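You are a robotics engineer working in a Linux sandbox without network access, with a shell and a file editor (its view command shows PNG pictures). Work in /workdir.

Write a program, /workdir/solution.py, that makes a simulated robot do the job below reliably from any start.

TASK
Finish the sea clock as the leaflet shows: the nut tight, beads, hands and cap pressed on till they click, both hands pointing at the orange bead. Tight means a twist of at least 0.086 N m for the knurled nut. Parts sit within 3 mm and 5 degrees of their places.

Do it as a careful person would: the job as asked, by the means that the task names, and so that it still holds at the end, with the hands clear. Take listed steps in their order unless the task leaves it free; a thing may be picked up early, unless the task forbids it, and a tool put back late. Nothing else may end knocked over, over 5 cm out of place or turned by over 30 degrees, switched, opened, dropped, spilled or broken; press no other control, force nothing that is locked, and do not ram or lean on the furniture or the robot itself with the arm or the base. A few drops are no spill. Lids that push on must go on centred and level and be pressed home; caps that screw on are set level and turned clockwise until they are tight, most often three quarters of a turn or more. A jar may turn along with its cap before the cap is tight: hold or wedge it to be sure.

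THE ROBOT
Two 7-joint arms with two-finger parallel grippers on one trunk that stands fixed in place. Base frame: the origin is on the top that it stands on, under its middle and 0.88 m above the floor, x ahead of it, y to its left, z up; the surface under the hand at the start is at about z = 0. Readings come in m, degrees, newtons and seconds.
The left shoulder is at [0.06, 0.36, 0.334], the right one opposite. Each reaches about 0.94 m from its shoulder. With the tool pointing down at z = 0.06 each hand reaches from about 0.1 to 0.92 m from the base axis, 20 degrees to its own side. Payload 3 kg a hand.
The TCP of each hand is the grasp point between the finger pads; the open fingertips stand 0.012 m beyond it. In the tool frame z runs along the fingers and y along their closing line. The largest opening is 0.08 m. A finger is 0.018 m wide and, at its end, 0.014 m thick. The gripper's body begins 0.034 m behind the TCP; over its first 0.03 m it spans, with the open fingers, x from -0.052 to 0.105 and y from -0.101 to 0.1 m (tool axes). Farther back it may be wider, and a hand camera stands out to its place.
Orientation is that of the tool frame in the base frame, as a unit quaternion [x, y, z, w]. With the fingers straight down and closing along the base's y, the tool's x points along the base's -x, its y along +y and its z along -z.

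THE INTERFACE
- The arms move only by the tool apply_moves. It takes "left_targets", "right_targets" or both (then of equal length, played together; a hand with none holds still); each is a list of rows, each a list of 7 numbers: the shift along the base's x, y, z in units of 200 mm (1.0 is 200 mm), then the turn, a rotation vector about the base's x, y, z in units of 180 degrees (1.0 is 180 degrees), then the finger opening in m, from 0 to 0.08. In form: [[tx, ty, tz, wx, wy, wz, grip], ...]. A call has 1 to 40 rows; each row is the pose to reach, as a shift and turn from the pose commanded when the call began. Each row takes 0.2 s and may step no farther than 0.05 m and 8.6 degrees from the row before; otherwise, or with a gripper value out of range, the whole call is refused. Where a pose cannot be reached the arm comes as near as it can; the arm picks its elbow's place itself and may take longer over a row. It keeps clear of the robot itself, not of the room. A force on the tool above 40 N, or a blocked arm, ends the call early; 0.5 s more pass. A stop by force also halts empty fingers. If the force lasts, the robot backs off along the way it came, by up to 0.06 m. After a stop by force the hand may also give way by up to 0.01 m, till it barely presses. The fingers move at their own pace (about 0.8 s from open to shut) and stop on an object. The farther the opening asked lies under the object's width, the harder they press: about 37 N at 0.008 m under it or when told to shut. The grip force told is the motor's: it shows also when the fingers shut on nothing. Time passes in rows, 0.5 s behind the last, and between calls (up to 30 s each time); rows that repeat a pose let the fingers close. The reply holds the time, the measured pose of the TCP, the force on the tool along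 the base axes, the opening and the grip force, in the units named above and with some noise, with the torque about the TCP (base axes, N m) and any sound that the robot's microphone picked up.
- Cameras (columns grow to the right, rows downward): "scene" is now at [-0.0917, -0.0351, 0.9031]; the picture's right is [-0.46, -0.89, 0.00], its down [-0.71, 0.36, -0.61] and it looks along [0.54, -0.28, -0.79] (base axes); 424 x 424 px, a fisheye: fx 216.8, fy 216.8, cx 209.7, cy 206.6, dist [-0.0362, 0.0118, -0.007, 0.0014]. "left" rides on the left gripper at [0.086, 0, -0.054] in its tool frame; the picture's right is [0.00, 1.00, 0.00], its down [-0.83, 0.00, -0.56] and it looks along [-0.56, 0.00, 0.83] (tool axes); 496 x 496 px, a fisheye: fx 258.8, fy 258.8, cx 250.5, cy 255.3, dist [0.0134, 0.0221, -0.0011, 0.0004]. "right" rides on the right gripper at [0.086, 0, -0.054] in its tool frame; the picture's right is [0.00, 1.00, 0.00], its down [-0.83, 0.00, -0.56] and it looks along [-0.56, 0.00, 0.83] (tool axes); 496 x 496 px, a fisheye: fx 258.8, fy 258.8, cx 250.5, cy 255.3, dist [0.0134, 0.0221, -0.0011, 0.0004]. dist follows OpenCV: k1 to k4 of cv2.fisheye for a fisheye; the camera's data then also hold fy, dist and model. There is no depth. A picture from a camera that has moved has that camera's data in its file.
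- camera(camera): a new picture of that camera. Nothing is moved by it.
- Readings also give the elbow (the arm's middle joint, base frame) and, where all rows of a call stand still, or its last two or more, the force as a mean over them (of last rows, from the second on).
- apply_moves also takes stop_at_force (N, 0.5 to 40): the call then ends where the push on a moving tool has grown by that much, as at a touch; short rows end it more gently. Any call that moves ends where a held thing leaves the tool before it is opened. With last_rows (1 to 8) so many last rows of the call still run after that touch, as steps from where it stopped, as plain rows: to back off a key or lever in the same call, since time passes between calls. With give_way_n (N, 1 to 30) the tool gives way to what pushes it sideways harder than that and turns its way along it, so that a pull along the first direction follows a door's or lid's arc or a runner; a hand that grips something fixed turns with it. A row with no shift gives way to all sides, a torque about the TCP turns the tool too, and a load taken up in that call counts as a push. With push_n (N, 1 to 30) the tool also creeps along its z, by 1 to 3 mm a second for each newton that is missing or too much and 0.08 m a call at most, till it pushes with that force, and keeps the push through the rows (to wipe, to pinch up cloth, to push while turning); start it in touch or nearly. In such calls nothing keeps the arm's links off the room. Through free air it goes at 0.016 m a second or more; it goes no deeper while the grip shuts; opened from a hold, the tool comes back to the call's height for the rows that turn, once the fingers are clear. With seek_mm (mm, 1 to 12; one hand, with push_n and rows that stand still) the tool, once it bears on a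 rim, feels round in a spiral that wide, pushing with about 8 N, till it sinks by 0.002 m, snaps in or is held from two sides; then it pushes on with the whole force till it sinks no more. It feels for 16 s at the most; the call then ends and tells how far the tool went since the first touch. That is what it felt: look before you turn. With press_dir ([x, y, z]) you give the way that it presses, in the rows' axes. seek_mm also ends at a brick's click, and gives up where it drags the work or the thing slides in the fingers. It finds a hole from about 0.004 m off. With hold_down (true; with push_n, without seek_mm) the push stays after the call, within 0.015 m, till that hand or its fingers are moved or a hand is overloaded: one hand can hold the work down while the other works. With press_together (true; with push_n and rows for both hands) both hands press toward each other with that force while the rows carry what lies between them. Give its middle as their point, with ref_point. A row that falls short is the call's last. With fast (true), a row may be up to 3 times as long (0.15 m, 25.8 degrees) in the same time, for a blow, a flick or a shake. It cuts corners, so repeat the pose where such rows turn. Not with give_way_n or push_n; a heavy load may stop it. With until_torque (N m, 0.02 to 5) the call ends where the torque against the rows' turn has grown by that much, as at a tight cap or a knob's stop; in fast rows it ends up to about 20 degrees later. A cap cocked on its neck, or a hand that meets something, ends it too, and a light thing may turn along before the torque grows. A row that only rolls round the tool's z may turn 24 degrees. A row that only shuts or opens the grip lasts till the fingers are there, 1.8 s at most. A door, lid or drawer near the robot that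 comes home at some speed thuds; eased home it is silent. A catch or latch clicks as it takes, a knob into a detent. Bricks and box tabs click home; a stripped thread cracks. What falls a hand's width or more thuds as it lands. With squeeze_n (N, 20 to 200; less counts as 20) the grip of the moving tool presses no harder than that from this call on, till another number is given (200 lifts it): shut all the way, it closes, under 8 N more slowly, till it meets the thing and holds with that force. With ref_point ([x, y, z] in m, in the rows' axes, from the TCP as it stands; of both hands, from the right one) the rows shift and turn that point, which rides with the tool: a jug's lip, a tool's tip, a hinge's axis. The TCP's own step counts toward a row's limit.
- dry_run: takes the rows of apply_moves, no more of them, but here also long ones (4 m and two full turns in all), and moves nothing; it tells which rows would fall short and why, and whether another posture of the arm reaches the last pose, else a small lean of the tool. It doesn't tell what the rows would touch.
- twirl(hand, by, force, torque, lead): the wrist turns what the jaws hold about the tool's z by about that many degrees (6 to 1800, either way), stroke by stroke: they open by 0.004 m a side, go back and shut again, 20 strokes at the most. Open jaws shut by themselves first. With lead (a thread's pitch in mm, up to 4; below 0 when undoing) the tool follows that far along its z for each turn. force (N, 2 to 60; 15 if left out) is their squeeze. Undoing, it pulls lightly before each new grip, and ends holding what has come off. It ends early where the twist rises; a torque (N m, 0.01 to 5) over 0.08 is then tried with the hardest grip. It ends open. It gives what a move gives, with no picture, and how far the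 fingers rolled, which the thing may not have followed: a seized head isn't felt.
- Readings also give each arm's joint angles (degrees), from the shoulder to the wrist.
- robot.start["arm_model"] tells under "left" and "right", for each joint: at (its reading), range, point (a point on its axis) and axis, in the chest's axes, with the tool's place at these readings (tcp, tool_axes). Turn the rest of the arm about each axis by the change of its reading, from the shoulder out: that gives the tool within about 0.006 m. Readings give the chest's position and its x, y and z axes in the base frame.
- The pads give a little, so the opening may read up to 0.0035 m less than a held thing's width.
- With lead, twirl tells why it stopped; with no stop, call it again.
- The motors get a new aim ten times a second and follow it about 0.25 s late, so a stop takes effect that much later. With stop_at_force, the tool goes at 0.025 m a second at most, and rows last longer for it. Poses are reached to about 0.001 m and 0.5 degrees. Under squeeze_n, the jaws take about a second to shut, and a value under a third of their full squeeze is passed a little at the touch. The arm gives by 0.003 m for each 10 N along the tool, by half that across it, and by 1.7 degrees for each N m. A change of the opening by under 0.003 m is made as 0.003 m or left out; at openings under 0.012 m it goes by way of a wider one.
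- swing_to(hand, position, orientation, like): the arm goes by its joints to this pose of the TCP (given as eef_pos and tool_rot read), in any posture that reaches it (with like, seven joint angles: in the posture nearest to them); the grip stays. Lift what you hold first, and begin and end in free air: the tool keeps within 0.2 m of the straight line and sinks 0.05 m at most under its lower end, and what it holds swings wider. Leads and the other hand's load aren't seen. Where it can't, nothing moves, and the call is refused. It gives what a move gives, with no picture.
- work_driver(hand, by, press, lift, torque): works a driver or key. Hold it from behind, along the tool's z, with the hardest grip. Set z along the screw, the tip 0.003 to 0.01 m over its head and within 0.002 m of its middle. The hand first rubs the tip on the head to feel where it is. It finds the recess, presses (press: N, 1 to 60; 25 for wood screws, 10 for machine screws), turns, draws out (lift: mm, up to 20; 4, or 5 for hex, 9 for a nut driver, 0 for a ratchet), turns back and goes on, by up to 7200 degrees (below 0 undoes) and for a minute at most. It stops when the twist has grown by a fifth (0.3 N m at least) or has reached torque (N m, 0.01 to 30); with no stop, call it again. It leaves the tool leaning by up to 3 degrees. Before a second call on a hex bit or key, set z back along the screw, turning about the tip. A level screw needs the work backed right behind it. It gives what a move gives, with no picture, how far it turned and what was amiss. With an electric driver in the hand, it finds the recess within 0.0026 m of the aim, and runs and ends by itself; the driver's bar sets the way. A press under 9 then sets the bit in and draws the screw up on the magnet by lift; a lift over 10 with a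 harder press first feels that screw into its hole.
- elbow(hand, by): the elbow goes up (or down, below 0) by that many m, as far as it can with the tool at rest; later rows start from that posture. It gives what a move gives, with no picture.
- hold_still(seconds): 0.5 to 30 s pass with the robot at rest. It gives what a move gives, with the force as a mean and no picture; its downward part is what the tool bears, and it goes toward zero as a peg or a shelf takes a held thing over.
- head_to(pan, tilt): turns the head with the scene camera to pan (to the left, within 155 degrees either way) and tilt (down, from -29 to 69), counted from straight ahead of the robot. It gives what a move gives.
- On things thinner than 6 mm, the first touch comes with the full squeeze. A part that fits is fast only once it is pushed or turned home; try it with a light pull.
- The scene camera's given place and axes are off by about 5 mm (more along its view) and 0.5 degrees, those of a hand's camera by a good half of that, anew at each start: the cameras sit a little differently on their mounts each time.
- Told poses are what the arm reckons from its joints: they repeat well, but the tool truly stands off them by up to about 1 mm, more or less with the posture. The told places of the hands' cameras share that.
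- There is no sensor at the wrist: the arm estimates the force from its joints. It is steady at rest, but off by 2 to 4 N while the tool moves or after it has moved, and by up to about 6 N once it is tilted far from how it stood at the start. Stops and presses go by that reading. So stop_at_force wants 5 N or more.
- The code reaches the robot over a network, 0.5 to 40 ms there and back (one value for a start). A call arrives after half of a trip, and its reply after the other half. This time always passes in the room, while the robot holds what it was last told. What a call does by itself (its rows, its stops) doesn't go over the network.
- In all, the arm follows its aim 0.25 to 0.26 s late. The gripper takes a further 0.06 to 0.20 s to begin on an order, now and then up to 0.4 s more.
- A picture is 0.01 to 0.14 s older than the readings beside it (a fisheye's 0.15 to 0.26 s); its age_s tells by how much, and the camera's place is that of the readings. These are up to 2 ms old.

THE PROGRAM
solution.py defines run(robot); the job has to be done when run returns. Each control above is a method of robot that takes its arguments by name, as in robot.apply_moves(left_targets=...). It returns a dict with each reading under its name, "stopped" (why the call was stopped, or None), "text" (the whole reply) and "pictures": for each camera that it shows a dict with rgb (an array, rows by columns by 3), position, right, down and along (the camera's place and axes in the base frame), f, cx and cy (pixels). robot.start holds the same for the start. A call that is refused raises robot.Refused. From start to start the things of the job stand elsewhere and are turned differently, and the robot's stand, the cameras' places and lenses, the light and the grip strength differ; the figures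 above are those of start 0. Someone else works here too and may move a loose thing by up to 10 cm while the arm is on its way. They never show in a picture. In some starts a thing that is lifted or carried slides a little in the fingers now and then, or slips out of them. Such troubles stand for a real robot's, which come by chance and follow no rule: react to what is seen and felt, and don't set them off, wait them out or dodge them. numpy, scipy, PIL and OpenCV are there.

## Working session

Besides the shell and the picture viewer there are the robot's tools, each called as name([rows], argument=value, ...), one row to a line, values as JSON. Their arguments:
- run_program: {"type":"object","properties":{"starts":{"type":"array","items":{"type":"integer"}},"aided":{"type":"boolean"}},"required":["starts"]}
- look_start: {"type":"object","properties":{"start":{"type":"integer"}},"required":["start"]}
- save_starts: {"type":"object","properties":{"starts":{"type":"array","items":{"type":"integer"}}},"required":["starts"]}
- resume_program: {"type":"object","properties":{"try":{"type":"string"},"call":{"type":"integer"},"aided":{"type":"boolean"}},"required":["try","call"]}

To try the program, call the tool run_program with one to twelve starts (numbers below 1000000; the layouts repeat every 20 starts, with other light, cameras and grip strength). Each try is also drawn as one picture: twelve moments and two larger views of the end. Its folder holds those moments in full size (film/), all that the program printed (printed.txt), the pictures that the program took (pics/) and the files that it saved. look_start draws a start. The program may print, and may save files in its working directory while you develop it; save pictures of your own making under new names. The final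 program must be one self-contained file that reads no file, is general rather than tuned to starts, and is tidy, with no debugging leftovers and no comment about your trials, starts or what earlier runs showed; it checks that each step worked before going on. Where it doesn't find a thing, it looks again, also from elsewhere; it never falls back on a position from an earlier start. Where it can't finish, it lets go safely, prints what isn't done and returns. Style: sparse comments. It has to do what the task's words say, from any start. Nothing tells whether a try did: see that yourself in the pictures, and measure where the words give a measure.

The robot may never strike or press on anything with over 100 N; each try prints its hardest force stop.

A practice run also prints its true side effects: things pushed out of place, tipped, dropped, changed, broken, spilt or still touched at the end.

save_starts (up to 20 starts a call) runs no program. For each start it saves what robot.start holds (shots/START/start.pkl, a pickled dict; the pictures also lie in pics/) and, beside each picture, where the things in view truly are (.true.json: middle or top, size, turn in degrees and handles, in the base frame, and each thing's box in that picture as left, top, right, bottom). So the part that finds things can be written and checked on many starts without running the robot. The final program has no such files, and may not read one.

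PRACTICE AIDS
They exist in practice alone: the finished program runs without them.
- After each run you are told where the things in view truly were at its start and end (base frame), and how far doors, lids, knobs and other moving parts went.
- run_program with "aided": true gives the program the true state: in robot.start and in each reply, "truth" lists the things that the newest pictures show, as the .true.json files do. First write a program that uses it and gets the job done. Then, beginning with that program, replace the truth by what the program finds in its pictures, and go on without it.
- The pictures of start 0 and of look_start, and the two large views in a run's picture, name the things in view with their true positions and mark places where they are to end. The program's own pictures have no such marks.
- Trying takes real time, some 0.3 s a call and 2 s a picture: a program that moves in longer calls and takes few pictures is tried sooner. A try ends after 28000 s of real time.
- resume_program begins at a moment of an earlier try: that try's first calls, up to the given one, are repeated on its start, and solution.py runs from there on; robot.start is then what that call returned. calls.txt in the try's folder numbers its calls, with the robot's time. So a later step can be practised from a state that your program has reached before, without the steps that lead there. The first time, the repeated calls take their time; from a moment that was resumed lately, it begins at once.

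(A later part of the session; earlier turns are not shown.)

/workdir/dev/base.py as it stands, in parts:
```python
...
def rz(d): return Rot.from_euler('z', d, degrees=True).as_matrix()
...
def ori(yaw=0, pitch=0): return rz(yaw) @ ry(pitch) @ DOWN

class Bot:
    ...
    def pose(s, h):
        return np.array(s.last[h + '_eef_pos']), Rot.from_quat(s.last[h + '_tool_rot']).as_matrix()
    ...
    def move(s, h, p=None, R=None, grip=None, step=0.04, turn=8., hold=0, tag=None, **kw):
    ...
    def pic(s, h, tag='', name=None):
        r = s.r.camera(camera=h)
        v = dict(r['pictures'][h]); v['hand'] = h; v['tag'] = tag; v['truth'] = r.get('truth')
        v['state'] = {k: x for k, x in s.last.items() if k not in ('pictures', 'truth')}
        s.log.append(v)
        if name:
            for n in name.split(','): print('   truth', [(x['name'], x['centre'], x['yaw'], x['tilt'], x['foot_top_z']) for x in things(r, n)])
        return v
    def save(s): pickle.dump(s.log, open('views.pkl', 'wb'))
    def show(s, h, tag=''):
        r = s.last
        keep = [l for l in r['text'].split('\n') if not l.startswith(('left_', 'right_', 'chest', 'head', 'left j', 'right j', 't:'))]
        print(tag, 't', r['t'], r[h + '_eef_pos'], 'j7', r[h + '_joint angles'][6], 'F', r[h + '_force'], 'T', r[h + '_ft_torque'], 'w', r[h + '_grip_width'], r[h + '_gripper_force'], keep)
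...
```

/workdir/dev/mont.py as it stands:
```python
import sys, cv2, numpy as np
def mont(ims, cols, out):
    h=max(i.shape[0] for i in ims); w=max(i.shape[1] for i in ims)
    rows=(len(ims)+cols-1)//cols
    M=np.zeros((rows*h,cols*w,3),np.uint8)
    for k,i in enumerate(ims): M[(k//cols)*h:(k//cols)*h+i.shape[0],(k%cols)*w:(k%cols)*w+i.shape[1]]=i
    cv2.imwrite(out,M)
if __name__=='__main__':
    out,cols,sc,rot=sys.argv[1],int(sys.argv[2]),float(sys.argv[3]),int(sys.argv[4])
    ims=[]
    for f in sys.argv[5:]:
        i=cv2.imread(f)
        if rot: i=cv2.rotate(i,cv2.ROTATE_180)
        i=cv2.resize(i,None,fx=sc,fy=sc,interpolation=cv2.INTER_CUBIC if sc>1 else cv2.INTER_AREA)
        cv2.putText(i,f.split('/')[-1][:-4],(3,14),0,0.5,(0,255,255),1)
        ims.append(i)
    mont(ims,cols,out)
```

resume_program(try="009_start0", call=29, aided=true)

```text
start 0: the program ran to its end; ended at 50 s after 9 calls; force stops 0; side effects: ck nut is still touched; picture: runs/010_start0/film.png
truly, at the start (base frame, m): clock face middle [0.269, 0.004, 0.041], turned 94.0 degrees; washer middle [0.353, 0.125, 0.019], turned -90.0 degrees; knurled nut middle [0.297, 0.125, 0.014], turned -90.0 degrees; short hand middle [0.219, -0.153, 0.014], turned 10.0 degrees; long hand middle [0.278, -0.203, 0.014], turned -169.0 degrees; spindle cap middle [0.245, -0.267, 0.015], turned -25.0 degrees; orange hour bead middle [0.351, 0.289, 0.009], turned 3.0 degrees; white hour bead middle [0.361, 0.162, 0.015], turned 25.0 degrees; white hour bead middle [0.2, 0.234, 0.015], turned 41.0 degrees; white hour bead middle [0.213, 0.196, 0.015], turned 82.0 degrees; resin stirrer head middle [0.396, 0.45, 0.299], slid to 0.0 (shut 0.0, open 0.11); resin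 stirrer paddle middle [0.348, 0.45, 0.184], turned to 0.0 degrees (shut 0.0, open 360.0); sea clock leaflet middle [0.515, -0.078, 0.133], turned -91.0 degrees; paint shaker rubber cup middle [0.453, 0.23, 0.082], slid to -0.0 (shut 0.0, open 0.004); ink bottle middle [0.567, -0.252, 0.578], turned -100.0 degrees; ink bottle middle [0.569, -0.303, 0.578], turned -58.0 degrees
truly, at the end (base frame, m): clock face middle [0.269, 0.004, 0.041], turned 94.0 degrees; washer middle [0.27, 0.004, 0.037], turned -111.0 degrees; knurled nut middle [0.297, 0.125, 0.037], turned -90.0 degrees; short hand middle [0.219, -0.153, 0.014], turned 10.0 degrees; long hand middle [0.278, -0.203, 0.014], turned -169.0 degrees; spindle cap middle [0.245, -0.267, 0.015], turned -25.0 degrees; orange hour bead middle [0.351, 0.289, 0.009], turned 3.0 degrees; white hour bead middle [0.361, 0.162, 0.015], turned 25.0 degrees; white hour bead middle [0.2, 0.234, 0.015], turned 41.0 degrees; white hour bead middle [0.213, 0.196, 0.015], turned 82.0 degrees; clock making board middle [0.285, -0.01, 0.011], turned -90.0 degrees; paint shaker middle [0.453, 0.23, 0.035], turned -90.0 degrees; paint shaker rubber cup middle [0.453, 0.23, 0.082], slid to -0.0 (shut 0.0, open 0.004); ultraviolet lamp start button middle [0.368, -0.485, 0.1], slid to -0.0 (shut 0.0, open 0.003); resin stirrer power switch middle [0.399, 0.398, 0.035], turned to -0.0 degrees (shut 0.0, open 40.0); sea clock leaflet middle [0.515, -0.078, 0.133], turned -91.0 degrees
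truly, parts that move: resin stirrer head slides from 0 (shut) to 110 (open) mm: 0 at the start, 0 to 0 on the way, 0 at the end; resin stirrer paddle turns from 0 (shut) to 360 (open) degrees: 0 at the start, 0 to 0 on the way, 0 at the end; paint shaker rubber cup slides from 0 (shut) to 4 (open) mm: -0 at the start, -0 to -0 on the way, -0 at the end; ultraviolet lamp tray slides from 0 (shut) to 130 (open) mm: 0 at the start, 0 to 0 on the way, 0 at the end; ultraviolet lamp start button slides from 0 (shut) to 3 (open) mm: -0 at the start, -0 to -0 on the way, -0 at the end; resin stirrer power switch turns from 0 (shut) to 40 (open) degrees: -0 at the start, -0 to -0 on the way, -0 at the end
resume t 44.5 [0.297, 0.1252, 0.0222] j7 91.1 F [0.7, -0.9, -0.9] T [0.0, 0.11, 0.0] w 0.0356 0.0 []
   truth [('knurled nut', [0.297, 0.125, 0.014], -90.0, 0, [0.009, 0.018])]
   truth [('clock face', [0.269, 0.004, 0.041], 94.0, 0, [0.009, 0.073])]
grip t 46.6 [0.297, 0.1252, 0.0221] j7 91.1 F [0.4, -0.8, -0.9] T [0.01, 0.08, 0.0] w 0.0238 27.2 []
   truth [('knurled nut', [0.297, 0.126, 0.014], -90.0, 0, [0.009, 0.018])]
lift t 47.6 [0.2971, 0.1253, 0.0248] j7 89.8 F [0.6, -1.2, -3.2] T [-0.06, 0.13, 0.03] w 0.0238 27.9 []
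   truth [('knurled nut', [0.297, 0.126, 0.016], -90.0, 0, [0.012, 0.021])]
lift t 48.5 [0.2971, 0.1253, 0.0301] j7 87.4 F [-0.1, -1.5, -2.1] T [0.16, -0.03, -0.01] w 0.0238 27.1 []
   truth [('knurled nut', [0.297, 0.126, 0.022], -90.0, 0, [0.017, 0.026])]
lift t 49.5 [0.297, 0.1247, 0.0452] j7 79.9 F [0.6, -3.3, -3.5] T [0.23, 0.1, -0.08] w 0.0238 27.3 []
   truth [('knurled nut', [0.297, 0.125, 0.037], -90.0, 0, [0.032, 0.041])]
```

```bash
cd /workdir; R=$(ls -d runs/* | tail -1); echo $R; python3 dev/mont.py /tmp/a.png 4 1 1 $(ls $R/pics/*left.png | tail -n 5 | head -4)
```

```text
runs/010_start0
```

View /tmp/a.png

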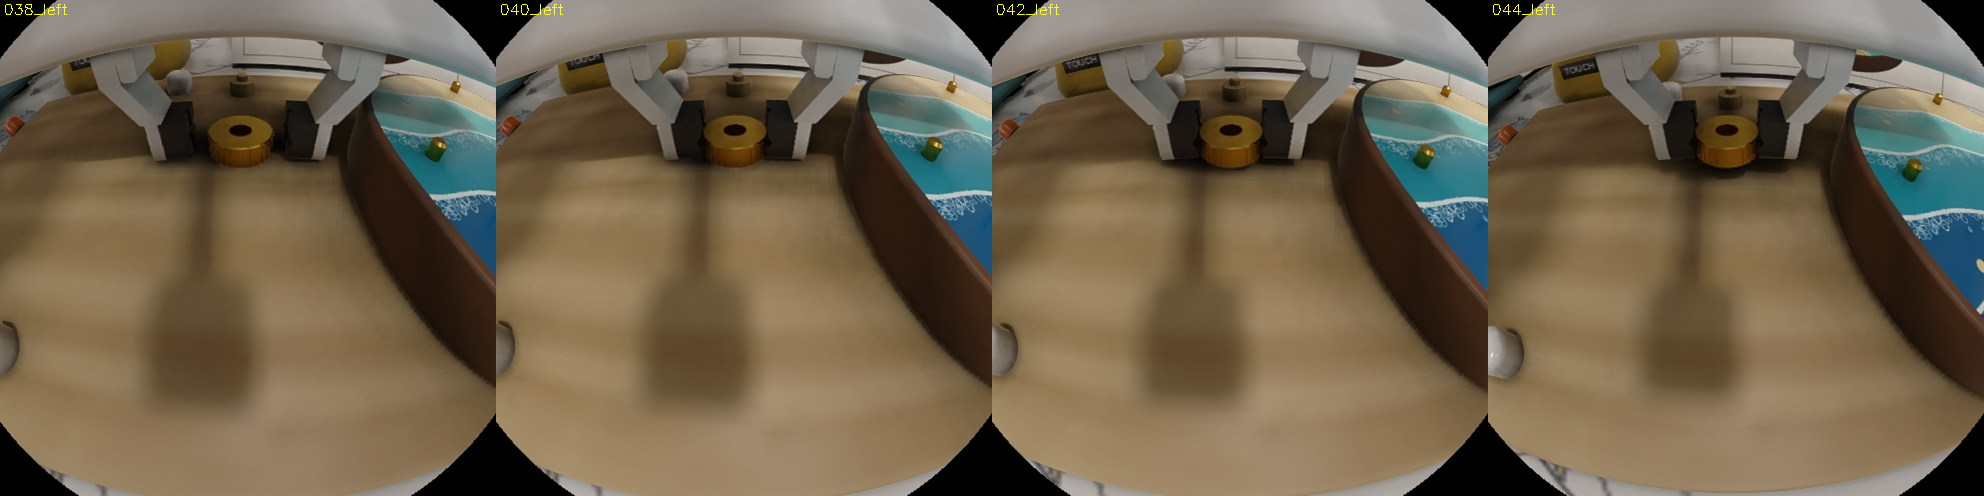

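```bash
cd /workdir && cat runs/010_start0/calls.txt | tail -4; cat > dev/ex7.py <<'EOF'
def run(robot):
    b = Bot(robot); h = 'left'
    cx, cy = 0.2694, 0.0036
    b.move(h, grip=0.0, hold=4, squeeze_n=30, tag='grip')
    b.move(h, [0.297, 0.125, 0.1], step=0.01, tag='lift')
    b.move(h, [cx, cy, 0.095], ori(10), hold=2, tag='over'); b.pic(h, name='knurled nut')
    b.move(h, [cx, cy, 0.0485], step=0.002, stop_at_force=6, tag='down'); b.pic(h, name='knurled nut,washer,clock face')
    z = b.pose(h)[0][2]
    def roll(deg, dz, tag, **kw):
        n = int(np.ceil(abs(deg) / 22))
        rows = [[0, 0, dz * k / n / 0.2, 0, 0, deg * k / n / 180, b.grip[h]] for k in range(1, n + 1)]
        b.last = robot.apply_moves(left_targets=rows, **kw); b.show(h, tag)
        p, R = b.cmd[h]; b.cmd[h] = (p + [0, 0, dz], rz(deg) @ R)
    for k in range(8):
        roll(-240, -0.00067, 'turn')
        b.last = robot.hold_still(seconds=0.5); b.show(h, '  still')
        b.move(h, grip=0.032, tag='  open')
        b.last = robot.hold_still(seconds=0.5); b.show(h, '  still')
        roll(240, 0, '  back')
        b.pic(h, name='knurled nut,clock face')
        b.move(h, grip=0.0, tag='  shut')
    b.save()
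EOF
cat dev/base.py dev/ex7.py > solution.py
```

```text
35 48.5 s apply_moves
36 48.5 s camera
37 49.5 s apply_moves
38 49.5 s camera
```

resume_program(try="009_start0", call=29, aided=true)

```text
start 0: the program ran to its end; ended at 132 s after 62 calls; force stops 0; side effects: ck nut is still touched; picture: runs/011_start0/film.png
truly, at the start (base frame, m): clock face middle [0.269, 0.004, 0.041], turned 94.0 degrees; washer middle [0.353, 0.125, 0.019], turned -90.0 degrees; knurled nut middle [0.297, 0.125, 0.014], turned -90.0 degrees; short hand middle [0.219, -0.153, 0.014], turned 10.0 degrees; long hand middle [0.278, -0.203, 0.014], turned -169.0 degrees; spindle cap middle [0.245, -0.267, 0.015], turned -25.0 degrees; orange hour bead middle [0.351, 0.289, 0.009], turned 3.0 degrees; white hour bead middle [0.361, 0.162, 0.015], turned 25.0 degrees; white hour bead middle [0.2, 0.234, 0.015], turned 41.0 degrees; white hour bead middle [0.213, 0.196, 0.015], turned 82.0 degrees; resin stirrer head middle [0.396, 0.45, 0.299], slid to 0.0 (shut 0.0, open 0.11); resin stirrer paddle middle [0.348, 0.45, 0.184], turned to 0.0 degrees (shut 0.0, open 360.0); sea clock leaflet middle [0.515, -0.078, 0.133], turned -91.0 degrees; paint shaker rubber cup middle [0.453, 0.23, 0.082], slid to -0.0 (shut 0.0, open 0.004); ink bottle middle [0.567, -0.252, 0.578], turned -100.0 degrees; ink bottle middle [0.569, -0.303, 0.578], turned -58.0 degrees
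truly, at the end (base frame, m): clock face middle [0.269, 0.004, 0.041], turned 84.0 degrees; washer middle [0.27, 0.004, 0.037], turned -122.0 degrees; knurled nut middle [0.269, 0.004, 0.043], turned 152.0 degrees; short hand middle [0.219, -0.153, 0.014], turned 10.0 degrees; long hand middle [0.278, -0.204, 0.014], turned -169.0 degrees; spindle cap middle [0.245, -0.267, 0.015], turned -25.0 degrees; orange hour bead middle [0.351, 0.289, 0.009], turned 4.0 degrees; white hour bead middle [0.361, 0.162, 0.015], turned 25.0 degrees; white hour bead middle [0.2, 0.234, 0.015], turned 41.0 degrees; white hour bead middle [0.213, 0.196, 0.015], turned 82.0 degrees; clock making board middle [0.285, -0.01, 0.011], turned -90.0 degrees; sea clock leaflet middle [0.515, -0.078, 0.133], turned -91.0 degrees; ultraviolet lamp start button middle [0.368, -0.485, 0.1], slid to -0.0 (shut 0.0, open 0.003); paint shaker middle [0.453, 0.23, 0.035], turned -90.0 degrees; paint shaker rubber cup middle [0.453, 0.23, 0.082], slid to -0.0 (shut 0.0, open 0.004); ultraviolet lamp middle [0.418, -0.42, 0.048], turned -90.0 degrees
truly, parts that move: resin stirrer head slides from 0 (shut) to 110 (open) mm: 0 at the start, 0 to 0 on the way, 0 at the end; resin stirrer paddle turns from 0 (shut) to 360 (open) degrees: 0 at the start, 0 to 0 on the way, 0 at the end; paint shaker rubber cup slides from 0 (shut) to 4 (open) mm: -0 at the start, -0 to -0 on the way, -0 at the end; ultraviolet lamp start button slides from 0 (shut) to 3 (open) mm: -0 at the start, -0 to -0 on the way, -0 at the end; resin stirrer power switch turns from 0 (shut) to 40 (open) degrees: -0 at the start, -0 to -0 on the way, -0 at the end
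8.0, 0, [0.009, 0.073])]
  shut t 103.7 [0.2697, 0.004, 0.0535] j7 102.9 F [0.3, 0.9, 1.2] T [-0.13, 0.23, -0.12] w 0.0234 26.3 []
turn t 106.4 [0.2696, 0.0038, 0.053] j7 -119.8 F [0.9, -0.2, -0.3] T [0.06, 0.04, -0.05] w 0.0234 25.8 []
  still t 107.4 [0.2696, 0.0038, 0.053] j7 -119.6 F [1.0, 0.2, -0.5] T [0.06, 0.1, -0.03] w 0.0234 25.9 []
  open t 108.3 [0.2696, 0.0038, 0.053] j7 -119.6 F [1.0, -0.2, -0.4] T [-0.02, 0.13, -0.04] w 0.0324 0.1 []
  still t 109.3 [0.2696, 0.0038, 0.053] j7 -119.6 F [0.9, -0.2, -0.3] T [-0.02, 0.13, -0.03] w 0.0324 0.0 []
  back t 112.0 [0.2698, 0.0033, 0.0526] j7 103.8 F [0.2, -2.6, -0.9] T [0.15, 0.26, 0.03] w 0.0324 0.0 []
   truth [('knurled nut', [0.269, 0.004, 0.044], -86.0, 0, [0.04, 0.049])]
   truth [('clock face', [0.269, 0.004, 0.041], 86.0, 0, [0.009, 0.073])]
  shut t 113.2 [0.2694, 0.003, 0.0524] j7 103.4 F [0.8, -1.9, -0.7] T [0.07, 0.25, 0.01] w 0.0234 27.6 []
turn t 115.9 [0.2693, 0.0042, 0.0518] j7 -119.4 F [1.0, -4.1, -0.5] T [0.2, 0.13, -0.01] w 0.0234 28.5 []
  still t 116.9 [0.2694, 0.0042, 0.0518] j7 -119.2 F [1.2, -2.9, -0.6] T [0.25, 0.12, 0.02] w 0.0234 28.6 []
  open t 117.8 [0.2691, 0.003, 0.0518] j7 -119.4 F [0.3, -2.3, -0.6] T [0.14, 0.08, 0.01] w 0.0324 0.1 []
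  still t 118.9 [0.269, 0.003, 0.0518] j7 -119.4 F [0.3, -2.3, -0.6] T [0.14, 0.09, 0.01] w 0.0324 0.0 []
  back t 121.6 [0.2698, 0.0036, 0.0519] j7 105.1 F [-1.3, -1.8, -0.6] T [0.02, -0.09, 0.02] w 0.0324 0.0 []
   truth [('knurled nut', [0.269, 0.005, 0.044], 33.0, 0, [0.039, 0.048])]
   truth [('clock face', [0.269, 0.005, 0.041], 86.0, 0, [0.009, 0.073])]
  shut t 122.7 [0.2695, 0.0039, 0.0517] j7 104.5 F [0.6, 1.5, 0.7] T [0.05, -0.02, -0.07] w 0.022 29.4 []
turn t 125.4 [0.2696, 0.0044, 0.0511] j7 -119.7 F [2.9, 1.7, 0.6] T [0.23, 0.4, -0.03] w 0.022 28.8 []
  still t 126.5 [0.2696, 0.0043, 0.0511] j7 -119.7 F [2.9, 1.2, 0.6] T [0.26, 0.4, -0.02] w 0.022 29.0 []
  open t 127.4 [0.2692, 0.0033, 0.0512] j7 -119.1 F [2.7, -2.1, 0.0] T [0.11, 0.46, -0.08] w 0.032 0.1 []
  still t 128.4 [0.2692, 0.0034, 0.0512] j7 -119.1 F [2.8, -2.1, 0.1] T [0.12, 0.47, -0.08] w 0.032 0.1 []
  back t 131.1 [0.2693, 0.0038, 0.0515] j7 105.3 F [-0.8, -2.2, -2.0] T [0.36, 0.01, -0.08] w 0.032 0.0 []
   truth [('knurled nut', [0.269, 0.004, 0.043], 152.0, 0, [0.039, 0.048])]
   truth [('clock face', [0.269, 0.004, 0.041], 84.0, 0, [0.009, 0.073])]
  shut t 132.3 [0.2693, 0.0035, 0.0516] j7 104.9 F [-0.8, -1.9, -1.8] T [0.28, -0.02, 0.04] w 0.0234 26.7 []
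```

```bash
cd /workdir; R=$(ls -d runs/* | tail -1); echo $R; cut -c1-330 $R/printed.txt | head -50
```

```text
runs/011_start0
grip t 46.6 [0.2969, 0.1252, 0.0222] j7 91.1 F [0.4, -0.9, -0.6] T [0.01, 0.07, -0.03] w 0.0238 27.5 []
lift t 48.7 [0.2971, 0.125, 0.1] j7 31.6 F [0.9, -0.7, -2.6] T [-0.02, 0.18, -0.05] w 0.0238 27.0 []
over t 50.5 [0.2693, 0.0034, 0.0951] j7 90.3 F [-0.4, -1.0, -2.2] T [-0.14, 0.09, -0.05] w 0.0238 26.3 []
   truth [('knurled nut', [0.269, 0.004, 0.086], -80.0, 0, [0.082, 0.091])]
down t 55.4 [0.2696, 0.0035, 0.0571] j7 100.6 F [0.7, -0.8, -1.1] T [0.12, 0.16, -0.06] w 0.0238 26.9 ["stopped in row 22 (left hand): the force on the tool changed by as much as was asked; the commanded pose now lies on the row's line, as far along as the tool got"]
   truth [('knurled nut', [0.269, 0.004, 0.048], -82.0, 0, [0.044, 0.053])]
   truth [('washer', [0.27, 0.004, 0.037], -111.0, 0, [0.035, 0.038])]
   truth [('clock face', [0.269, 0.004, 0.041], 94.0, 0, [0.009, 0.073])]
turn t 58.1 [0.2692, 0.004, 0.0563] j7 -119.7 F [-0.5, -1.3, -1.0] T [0.18, -0.1, -0.11] w 0.0238 27.2 []
  still t 59.1 [0.2692, 0.004, 0.0563] j7 -120.3 F [0.1, -1.3, -0.9] T [0.05, 0.04, -0.04] w 0.0238 27.2 []
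  open t 60.5 [0.2691, 0.004, 0.0563] j7 -120.3 F [0.3, -1.6, -0.9] T [0.04, 0.08, -0.03] w 0.0317 0.0 []
  still t 61.6 [0.2691, 0.004, 0.0563] j7 -120.3 F [0.2, -1.6, -1.0] T [0.05, 0.07, -0.03] w 0.0317 0.1 []
  back t 64.3 [0.2698, 0.0036, 0.0558] j7 101.5 F [3.3, -2.4, 0.2] T [0.13, 0.51, -0.15] w 0.0317 0.1 []
   truth [('knurled nut', [0.268, 0.004, 0.048], 38.0, 0, [0.043, 0.052])]
   truth [('clock face', [0.268, 0.004, 0.041], 93.0, 0, [0.009, 0.073])]
  shut t 65.4 [0.2696, 0.0037, 0.0557] j7 100.9 F [2.0, -2.2, -0.6] T [0.11, 0.3, -0.18] w 0.022 29.6 []
turn t 68.1 [0.2694, 0.0035, 0.0553] j7 -120.1 F [3.1, 0.0, -0.8] T [0.1, 0.4, 0.0] w 0.022 28.9 []
  still t 69.2 [0.2694, 0.0035, 0.0553] j7 -119.9 F [3.7, -0.5, -1.1] T [0.1, 0.37, -0.02] w 0.022 29.7 []
  open t 70.1 [0.2693, 0.0034, 0.0553] j7 -119.9 F [2.7, -2.0, -1.0] T [0.07, 0.39, -0.01] w 0.032 0.1 []
  still t 71.1 [0.2694, 0.0035, 0.0553] j7 -119.9 F [2.8, -2.0, -1.1] T [0.07, 0.39, -0.01] w 0.032 0.1 []
  back t 73.8 [0.2699, 0.003, 0.0559] j7 100.8 F [1.1, -1.5, 0.4] T [0.05, 0.24, -0.05] w 0.032 0.0 []
   truth [('knurled nut', [0.269, 0.003, 0.047], 151.0, 0, [0.043, 0.052])]
   truth [('clock face', [0.269, 0.003, 0.041], 91.0, 0, [0.009, 0.073])]
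  shut t 75.0 [0.2698, 0.0029, 0.0551] j7 100.8 F [3.6, -2.3, 0.4] T [0.04, 0.16, 0.1] w 0.0234 26.5 []
turn t 77.7 [0.2691, 0.0041, 0.0544] j7 -120.8 F [-1.9, 0.9, -0.7] T [0.02, 0.16, -0.14] w 0.0234 26.2 []
  still t 78.7 [0.2691, 0.004, 0.0544] j7 -120.8 F [-1.9, 1.0, -0.3] T [0.05, 0.16, -0.16] w 0.0234 27.1 []
  open t 79.6 [0.2691, 0.004, 0.0544] j7 -120.3 F [0.1, -1.2, -0.9] T [0.03, 0.14, -0.12] w 0.0324 0.1 []
  still t 80.6 [0.2691, 0.004, 0.0544] j7 -120.3 F [0.0, -1.2, -0.9] T [0.03, 0.13, -0.12] w 0.0324 0.0 []
  back t 83.3 [0.2697, 0.0034, 0.0546] j7 101.4 F [0.9, -1.6, -1.1] T [0.02, 0.1, 0.01] w 0.0324 0.0 []
   truth [('knurled nut', [0.269, 0.004, 0.046], -88.0, 0, [0.042, 0.051])]
   truth [('clock face', [0.269, 0.004, 0.041], 90.0, 0, [0.009, 0.073])]
  shut t 84.5 [0.2696, 0.0035, 0.0546] j7 100.9 F [1.5, -1.3, -0.4] T [0.07, 0.08, -0.06] w 0.0234 28.5 []
turn t 87.2 [0.2698, 0.0037, 0.0538] j7 -119.8 F [3.6, -2.6, -0.5] T [0.18, 0.39, -0.02] w 0.0234 28.3 []
  still t 88.2 [0.2698, 0.0037, 0.0538] j7 -119.7 F [3.4, -3.7, -0.8] T [0.2, 0.35, -0.02] w 0.0234 28.2 []
  open t 89.1 [0.2699, 0.0037, 0.0538] j7 -120.3 F [3.5, -3.6, -0.9] T [0.17, 0.48, -0.09] w 0.0324 0.1 []
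  still t 90.2 [0.2699, 0.0037, 0.0538] j7 -120.3 F [3.6, -3.7, -0.9] T [0.17, 0.48, -0.1] w 0.0324 0.0 []
  back t 92.9 [0.2696, 0.0037, 0.0542] j7 103.1 F [0.9, 0.8, -3.3] T [-0.23, 0.19, -0.13] w 0.0324 0.0 []
   truth [('knurled nut', [0.269, 0.004, 0.046], 31.0, 0, [0.041, 0.05])]
   truth [('clock face', [0.269, 0.004, 0.041], 89.0, 0, [0.009, 0.073])]
  shut t 94.0 [0.2695, 0.0036, 0.0543] j7 102.9 F [0.7, 1.3, -2.4] T [-0.32, 0.14, -0.05] w 0.022 29.2 []
turn t 96.7 [0.2696, 0.0038, 0.0536] j7 -119.7 F [1.8, -1.3, -0.9] T [0.22, 0.17, -0.06] w 0.022 29.3 []
  still t 97.8 [0.2696, 0.0038, 0.0536] j7 -119.5 F [1.3, -3.1, -1.0] T [0.28, 0.2, -0.05] w 0.022 28.8 []
  open t 98.7 [0.2696, 0.0038, 0.0536] j7 -119.5 F [1.2, -3.2, -1.0] T [0.28, 0.22, -0.03] w 0.032 0.1 []
  still t 99.7 [0.2696, 0.0038, 0.0536] j7 -119.5 F [1.2, -3.3, -1.0] T [0.28, 0.23, -0.04] w 0.032 0.0 []
  back t 102.5 [0.2697, 0.0036, 0.0538] j7 102.8 F [0.9, 0.2, 0.9] T [-0.09, 0.37, -0.05] w 0.032 0.0 []
   truth [('knurled nut', [0.268, 0.004, 0.045], 152.0, 0, [0.041, 0.05])]
   truth [('clock face', [0.268, 0.004, 0.041], 88.0, 0, [0.009, 0.073])]
  shut t 103.7 [0.2697, 0.004, 0.0535] j7 102.9 F [0.3, 0.9, 1.2] T [-0.13, 0.23, -0.12] w 0.0234 26.3 []
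turn t 106.4 [0.2696, 0.0038, 0.053] j7 -119.8 F [0.9, -0.2, -0.3] T [0.06, 0.04, -0.05] w 0.0234 25.8 []
  still t 107.4 [0.2696, 0.0038, 0.053] j7 -119.6 F [1.0, 0.2, -0.5] T [0.06, 0.1, -0.03] w 0.0234 25.9 []
```

```bash
cd /workdir; ls; ls dev runs; cat dev/base.py; cat dev/ex7.py; cat dev/vis.py
```

```text
dev
pics
runs
shots
solution.py
start0
dev:
ba1.py
base.py
ex1.py
ex2.py
ex3.py
ex4.py
ex5.py
ex6.py
ex7.py
fix0_left.npy
fix0_right.npy
mont.py
vis.py

runs:
002_start1
003_start0
004_start0
005_start0
006_start2
007_start0
008_start0
009_start0
010_start0
011_start0
import numpy as np, cv2, pickle
from scipy.spatial.transform import Rotation as Rot

DOWN = np.array([[-1., 0, 0], [0, 1, 0], [0, 0, -1]])
def rz(d): return Rot.from_euler('z', d, degrees=True).as_matrix()
def ry(d): return Rot.from_euler('y', d, degrees=True).as_matrix()
def rx(d): return Rot.from_euler('x', d, degrees=True).as_matrix()
def ori(yaw=0, pitch=0): return rz(yaw) @ ry(pitch) @ DOWN

class Bot:
    def __init__(s, robot):
        s.r = robot; s.last = robot.start; s.log = []
        s.grip = {h: min(0.08, robot.start[h + '_grip_width']) for h in ('left', 'right')}
        s.cmd = {h: s.pose(h) for h in ('left', 'right')}
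    def pose(s, h):
        return np.array(s.last[h + '_eef_pos']), Rot.from_quat(s.last[h + '_tool_rot']).as_matrix()
    def rows(s, h, p=None, R=None, step=0.04, turn=8.):
        p0, R0 = s.cmd[h]
        p = p0 if p is None else np.array(p, float); R = R0 if R is None else R
        w = Rot.from_matrix(R @ R0.T).as_rotvec(degrees=True)
        n = int(max(1, np.ceil(np.linalg.norm(p - p0) / step), np.ceil(np.linalg.norm(w) / turn)))
        return [list((p - p0) * k / n / 0.2) + list(w * k / n / 180) + [s.grip[h]] for k in range(1, n + 1)]
    def move(s, h, p=None, R=None, grip=None, step=0.04, turn=8., hold=0, tag=None, **kw):
        if grip is not None: s.grip[h] = grip
        rows = s.rows(h, p, R, step, turn)
        rows += [rows[-1]] * hold
        s.last = s.r.apply_moves(**{h + '_targets': rows}, **kw)
        s.cmd[h] = (s.cmd[h][0] if p is None else np.array(p, float), s.cmd[h][1] if R is None else R)
        if s.last['stopped'] or 'push_n' in kw: s.cmd[h] = s.pose(h)
        if tag is not None: s.show(h, tag)
        return s.last
    def call(s, name, h, **kw):
        s.last = getattr(s.r, name)(hand=h, **kw); s.cmd[h] = s.pose(h); s.show(h, name + str(kw))
        return s.last
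    def pic(s, h, tag='', name=None):
        r = s.r.camera(camera=h)
        v = dict(r['pictures'][h]); v['hand'] = h; v['tag'] = tag; v['truth'] = r.get('truth')
        v['state'] = {k: x for k, x in s.last.items() if k not in ('pictures', 'truth')}
        s.log.append(v)
        if name:
            for n in name.split(','): print('   truth', [(x['name'], x['centre'], x['yaw'], x['tilt'], x['foot_top_z']) for x in things(r, n)])
        return v
    def save(s): pickle.dump(s.log, open('views.pkl', 'wb'))
    def show(s, h, tag=''):
        r = s.last
        keep = [l for l in r['text'].split('\n') if not l.startswith(('left_', 'right_', 'chest', 'head', 'left j', 'right j', 't:'))]
        print(tag, 't', r['t'], r[h + '_eef_pos'], 'j7', r[h + '_joint angles'][6], 'F', r[h + '_force'], 'T', r[h + '_ft_torque'], 'w', r[h + '_grip_width'], r[h + '_gripper_force'], keep)
def things(r, name): 
    t = r['truth']; t = t['things'] if isinstance(t, dict) else t
    return [x for x in t if x['name'] == name]
def run(robot):
    b = Bot(robot); h = 'left'
    cx, cy = 0.2694, 0.0036
    b.move(h, grip=0.0, hold=4, squeeze_n=30, tag='grip')
    b.move(h, [0.297, 0.125, 0.1], step=0.01, tag='lift')
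    b.move(h, [cx, cy, 0.095], ori(10), hold=2, tag='over'); b.pic(h, name='knurled nut')
    b.move(h, [cx, cy, 0.0485], step=0.002, stop_at_force=6, tag='down'); b.pic(h, name='knurled nut,washer,clock face')
    z = b.pose(h)[0][2]
    def roll(deg, dz, tag, **kw):
        n = int(np.ceil(abs(deg) / 22))
        rows = [[0, 0, dz * k / n / 0.2, 0, 0, deg * k / n / 180, b.grip[h]] for k in range(1, n + 1)]
        b.last = robot.apply_moves(left_targets=rows, **kw); b.show(h, tag)
        p, R = b.cmd[h]; b.cmd[h] = (p + [0, 0, dz], rz(deg) @ R)
    for k in range(8):
        roll(-240, -0.00067, 'turn')
        b.last = robot.hold_still(seconds=0.5); b.show(h, '  still')
        b.move(h, grip=0.032, tag='  open')
        b.last = robot.hold_still(seconds=0.5); b.show(h, '  still')
        roll(240, 0, '  back')
        b.pic(h, name='knurled nut,clock face')
        b.move(h, grip=0.0, tag='  shut')
    b.save()
import numpy as np, cv2, pickle, json
from scipy.spatial.transform import Rotation as Rot
from scipy.optimize import least_squares

class View:
    def __init__(s, pic, fix=np.zeros(6)):
        s.pic = pic
        s.rgb = np.asarray(pic['rgb'])
        U, _, Vt = np.linalg.svd(np.column_stack([pic['right'], pic['down'], pic['along']]))
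        s.R0, s.C0 = U @ Vt, np.array(pic['position'], float)
        s.f = np.array([pic['f'], pic['fy']]); s.c = np.array([pic['cx'], pic['cy']]); s.k = np.array(pic['dist'])
        s.correct(fix)
    def correct(s, fix):
        s.C = s.C0 + s.R0 @ fix[:3]; s.R = s.R0 @ Rot.from_rotvec(fix[3:]).as_matrix()
    def bend(s, t):
        t2 = t * t
        return t * (1 + t2 * (s.k[0] + t2 * (s.k[1] + t2 * (s.k[2] + t2 * s.k[3]))))
    def project(s, P):
        q = (np.asarray(P) - s.C) @ s.R
        r = np.hypot(q[..., 0], q[..., 1]) + 1e-12
        return q[..., :2] * (s.bend(np.arctan2(r, q[..., 2])) / r)[..., None] * s.f + s.c
    def ray(s, px):
        m = (np.asarray(px, float) - s.c) / s.f
        d = np.linalg.norm(m, axis=-1) + 1e-12
        t = d.copy()
        for _ in range(12): t += d - s.bend(t)
        return np.concatenate([m * (np.sin(t) / d)[..., None], np.cos(t)[..., None]], -1) @ s.R.T
    def on_plane(s, px, z):
        d = s.ray(px)
        return s.C + d * ((z - s.C[2]) / d[..., 2])[..., None]
    def ortho(s, c, half, res, z):
        hx, hy = (half, half) if np.isscalar(half) else half
        X, Y = np.meshgrid(c[0] - np.arange(-hx, hx, res), c[1] - np.arange(-hy, hy, res), indexing='ij')
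        P = np.stack([X, Y, np.full_like(X, z)], -1)
        px = s.project(P).astype(np.float32)
        return cv2.remap(s.rgb, px[..., 0], px[..., 1], cv2.INTER_CUBIC), P
def save(n, im): cv2.imwrite(n, cv2.cvtColor(np.clip(im,0,255).astype(np.uint8), cv2.COLOR_RGB2BGR) if im.ndim == 3 else im)
def tile(ims, cols):
    h=max(i.shape[0] for i in ims); w=max(i.shape[1] for i in ims)
    rows=(len(ims)+cols-1)//cols
    M=np.zeros((rows*h,cols*w,3),np.uint8)
    for k,i in enumerate(ims):
        if i.ndim==2: i=np.dstack([i]*3)
        M[(k//cols)*h:(k//cols)*h+i.shape[0],(k%cols)*w:(k%cols)*w+i.shape[1]]=np.clip(i,0,255)
    return M
```

```bash
cd /workdir; tail -30 runs/011_start0/printed.txt; tail -8 runs/011_start0/calls.txt; wc -l runs/011_start0/calls.txt; cat dev/ex6.py
```

```text
  open t 98.7 [0.2696, 0.0038, 0.0536] j7 -119.5 F [1.2, -3.2, -1.0] T [0.28, 0.22, -0.03] w 0.032 0.1 []
  still t 99.7 [0.2696, 0.0038, 0.0536] j7 -119.5 F [1.2, -3.3, -1.0] T [0.28, 0.23, -0.04] w 0.032 0.0 []
  back t 102.5 [0.2697, 0.0036, 0.0538] j7 102.8 F [0.9, 0.2, 0.9] T [-0.09, 0.37, -0.05] w 0.032 0.0 []
   truth [('knurled nut', [0.268, 0.004, 0.045], 152.0, 0, [0.041, 0.05])]
   truth [('clock face', [0.268, 0.004, 0.041], 88.0, 0, [0.009, 0.073])]
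  shut t 103.7 [0.2697, 0.004, 0.0535] j7 102.9 F [0.3, 0.9, 1.2] T [-0.13, 0.23, -0.12] w 0.0234 26.3 []
turn t 106.4 [0.2696, 0.0038, 0.053] j7 -119.8 F [0.9, -0.2, -0.3] T [0.06, 0.04, -0.05] w 0.0234 25.8 []
  still t 107.4 [0.2696, 0.0038, 0.053] j7 -119.6 F [1.0, 0.2, -0.5] T [0.06, 0.1, -0.03] w 0.0234 25.9 []
  open t 108.3 [0.2696, 0.0038, 0.053] j7 -119.6 F [1.0, -0.2, -0.4] T [-0.02, 0.13, -0.04] w 0.0324 0.1 []
  still t 109.3 [0.2696, 0.0038, 0.053] j7 -119.6 F [0.9, -0.2, -0.3] T [-0.02, 0.13, -0.03] w 0.0324 0.0 []
  back t 112.0 [0.2698, 0.0033, 0.0526] j7 103.8 F [0.2, -2.6, -0.9] T [0.15, 0.26, 0.03] w 0.0324 0.0 []
   truth [('knurled nut', [0.269, 0.004, 0.044], -86.0, 0, [0.04, 0.049])]
   truth [('clock face', [0.269, 0.004, 0.041], 86.0, 0, [0.009, 0.073])]
  shut t 113.2 [0.2694, 0.003, 0.0524] j7 103.4 F [0.8, -1.9, -0.7] T [0.07, 0.25, 0.01] w 0.0234 27.6 []
turn t 115.9 [0.2693, 0.0042, 0.0518] j7 -119.4 F [1.0, -4.1, -0.5] T [0.2, 0.13, -0.01] w 0.0234 28.5 []
  still t 116.9 [0.2694, 0.0042, 0.0518] j7 -119.2 F [1.2, -2.9, -0.6] T [0.25, 0.12, 0.02] w 0.0234 28.6 []
  open t 117.8 [0.2691, 0.003, 0.0518] j7 -119.4 F [0.3, -2.3, -0.6] T [0.14, 0.08, 0.01] w 0.0324 0.1 []
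  still t 118.9 [0.269, 0.003, 0.0518] j7 -119.4 F [0.3, -2.3, -0.6] T [0.14, 0.09, 0.01] w 0.0324 0.0 []
  back t 121.6 [0.2698, 0.0036, 0.0519] j7 105.1 F [-1.3, -1.8, -0.6] T [0.02, -0.09, 0.02] w 0.0324 0.0 []
   truth [('knurled nut', [0.269, 0.005, 0.044], 33.0, 0, [0.039, 0.048])]
   truth [('clock face', [0.269, 0.005, 0.041], 86.0, 0, [0.009, 0.073])]
  shut t 122.7 [0.2695, 0.0039, 0.0517] j7 104.5 F [0.6, 1.5, 0.7] T [0.05, -0.02, -0.07] w 0.022 29.4 []
turn t 125.4 [0.2696, 0.0044, 0.0511] j7 -119.7 F [2.9, 1.7, 0.6] T [0.23, 0.4, -0.03] w 0.022 28.8 []
  still t 126.5 [0.2696, 0.0043, 0.0511] j7 -119.7 F [2.9, 1.2, 0.6] T [0.26, 0.4, -0.02] w 0.022 29.0 []
  open t 127.4 [0.2692, 0.0033, 0.0512] j7 -119.1 F [2.7, -2.1, 0.0] T [0.11, 0.46, -0.08] w 0.032 0.1 []
  still t 128.4 [0.2692, 0.0034, 0.0512] j7 -119.1 F [2.8, -2.1, 0.1] T [0.12, 0.47, -0.08] w 0.032 0.1 []
  back t 131.1 [0.2693, 0.0038, 0.0515] j7 105.3 F [-0.8, -2.2, -2.0] T [0.36, 0.01, -0.08] w 0.032 0.0 []
   truth [('knurled nut', [0.269, 0.004, 0.043], 152.0, 0, [0.039, 0.048])]
   truth [('clock face', [0.269, 0.004, 0.041], 84.0, 0, [0.009, 0.073])]
  shut t 132.3 [0.2693, 0.0035, 0.0516] j7 104.9 F [-0.8, -1.9, -1.8] T [0.28, -0.02, 0.04] w 0.0234 26.7 []
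84 122.7 s apply_moves
85 125.4 s apply_moves
86 126.5 s hold_still
87 127.4 s apply_moves
88 128.4 s hold_still
89 131.1 s apply_moves
90 131.1 s camera
91 132.3 s apply_moves
91 runs/011_start0/calls.txt
def run(robot):
    b = Bot(robot); h = 'left'
    b.move('right', [0.3, -0.2, 0.25], ori(0))
    b.move(h, [0.3, 0.12, 0.3], ori(0), grip=0.03)
    b.move('right', [0.3, -0.12, 0.3], rz(90) @ ry(-50) @ DOWN, hold=2); b.show('right')
    for yaw in (0, -45, -90, -135):
        b.move(h, [0.3, 0.12, 0.3], ori(yaw), hold=2); b.show(h); b.pic('right')
    b.move('right', [0.3, -0.2, 0.25], ori(0))
    b.move('right', [0.3, -0.4, 0.35])
    R = ori(25)
    cx, cy = 0.2694, 0.0036
    b.move(h, [0.33, 0.15, 0.2], R, grip=0.032)
    b.move(h, [0.353, 0.125, 0.06], hold=2)
    b.move(h, [0.353, 0.125, 0.0275], step=0.005, stop_at_force=8, tag='at washer'); b.pic(h)
    b.move(h, grip=0.0, hold=4, squeeze_n=20, tag='grip'); b.pic(h, name='washer')
    b.move(h, [0.353, 0.125, 0.1], step=0.02)
    b.move(h, [cx, cy, 0.095], ori(0), hold=2, tag='over'); b.pic(h, name='washer')
    b.move(h, [cx, cy, 0.0485], step=0.002, stop_at_force=6, tag='down'); b.pic(h, name='washer,clock face')
    b.move(h, grip=0.036, hold=3, tag='open')
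    b.move(h, [cx, cy, 0.1], hold=2); b.pic(h, name='washer,clock face')
    b.move(h, [0.297, 0.125, 0.1], ori(0))
    b.move(h, [0.297, 0.125, 0.0222], hold=2, tag='at nut')
    b.move(h, grip=0.0, hold=4, squeeze_n=30, tag='grip')
    b.move(h, [0.297, 0.125, 0.1], step=0.02)
    b.move(h, [cx, cy, 0.095], ori(10), hold=2, tag='over'); b.pic(h, name='knurled nut')
    b.move(h, [cx, cy, 0.0485], step=0.002, stop_at_force=6, tag='down'); b.pic(h, name='knurled nut,washer,clock face')
    b.save()
```

```bash
cd /workdir; cat > dev/ex8.py <<'EOF'
def run(robot):
    b = Bot(robot); h = 'left'
    cx, cy = 0.2694, 0.0036
    b.grip[h] = 0.0
    b.cmd[h] = (np.array([cx, cy, 0.0485+0.0085-8*0.00067]), b.pose(h)[1])
    def roll(deg, dz, tag, step=22, **kw):
        n = int(np.ceil(abs(deg) / step))
        rows = [[0, 0, dz * k / n / 0.2, 0, 0, deg * k / n / 180, b.grip[h]] for k in range(1, n + 1)]
        b.last = robot.apply_moves(left_targets=rows, **kw); b.show(h, tag)
        p, R = b.cmd[h]; b.cmd[h] = (p + [0, 0, dz], rz(deg) @ R)
    for k in range(3):
        j0 = b.last['left_joint angles'][6]
        roll(-220, 0, 'turn', step=8, push_n=10, until_torque=0.12)
        b.last = robot.hold_still(seconds=0.5); b.show(h, '  still')
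        b.pic(h, name='knurled nut,clock face')
        b.cmd[h] = b.pose(h)
        b.move(h, grip=0.032, tag='  open')
        b.last = robot.hold_still(seconds=0.5); b.show(h, '  still')
        b.pic(h, name='knurled nut,clock face')
        roll(j0 - b.last['left_joint angles'][6], 0, '  back')
        b.move(h, grip=0.0, tag='  shut')
    b.move(h, grip=0.032, tag='  open')
    b.save()
EOF
cat dev/base.py dev/ex8.py > solution.py
```

```text
(no output)
```

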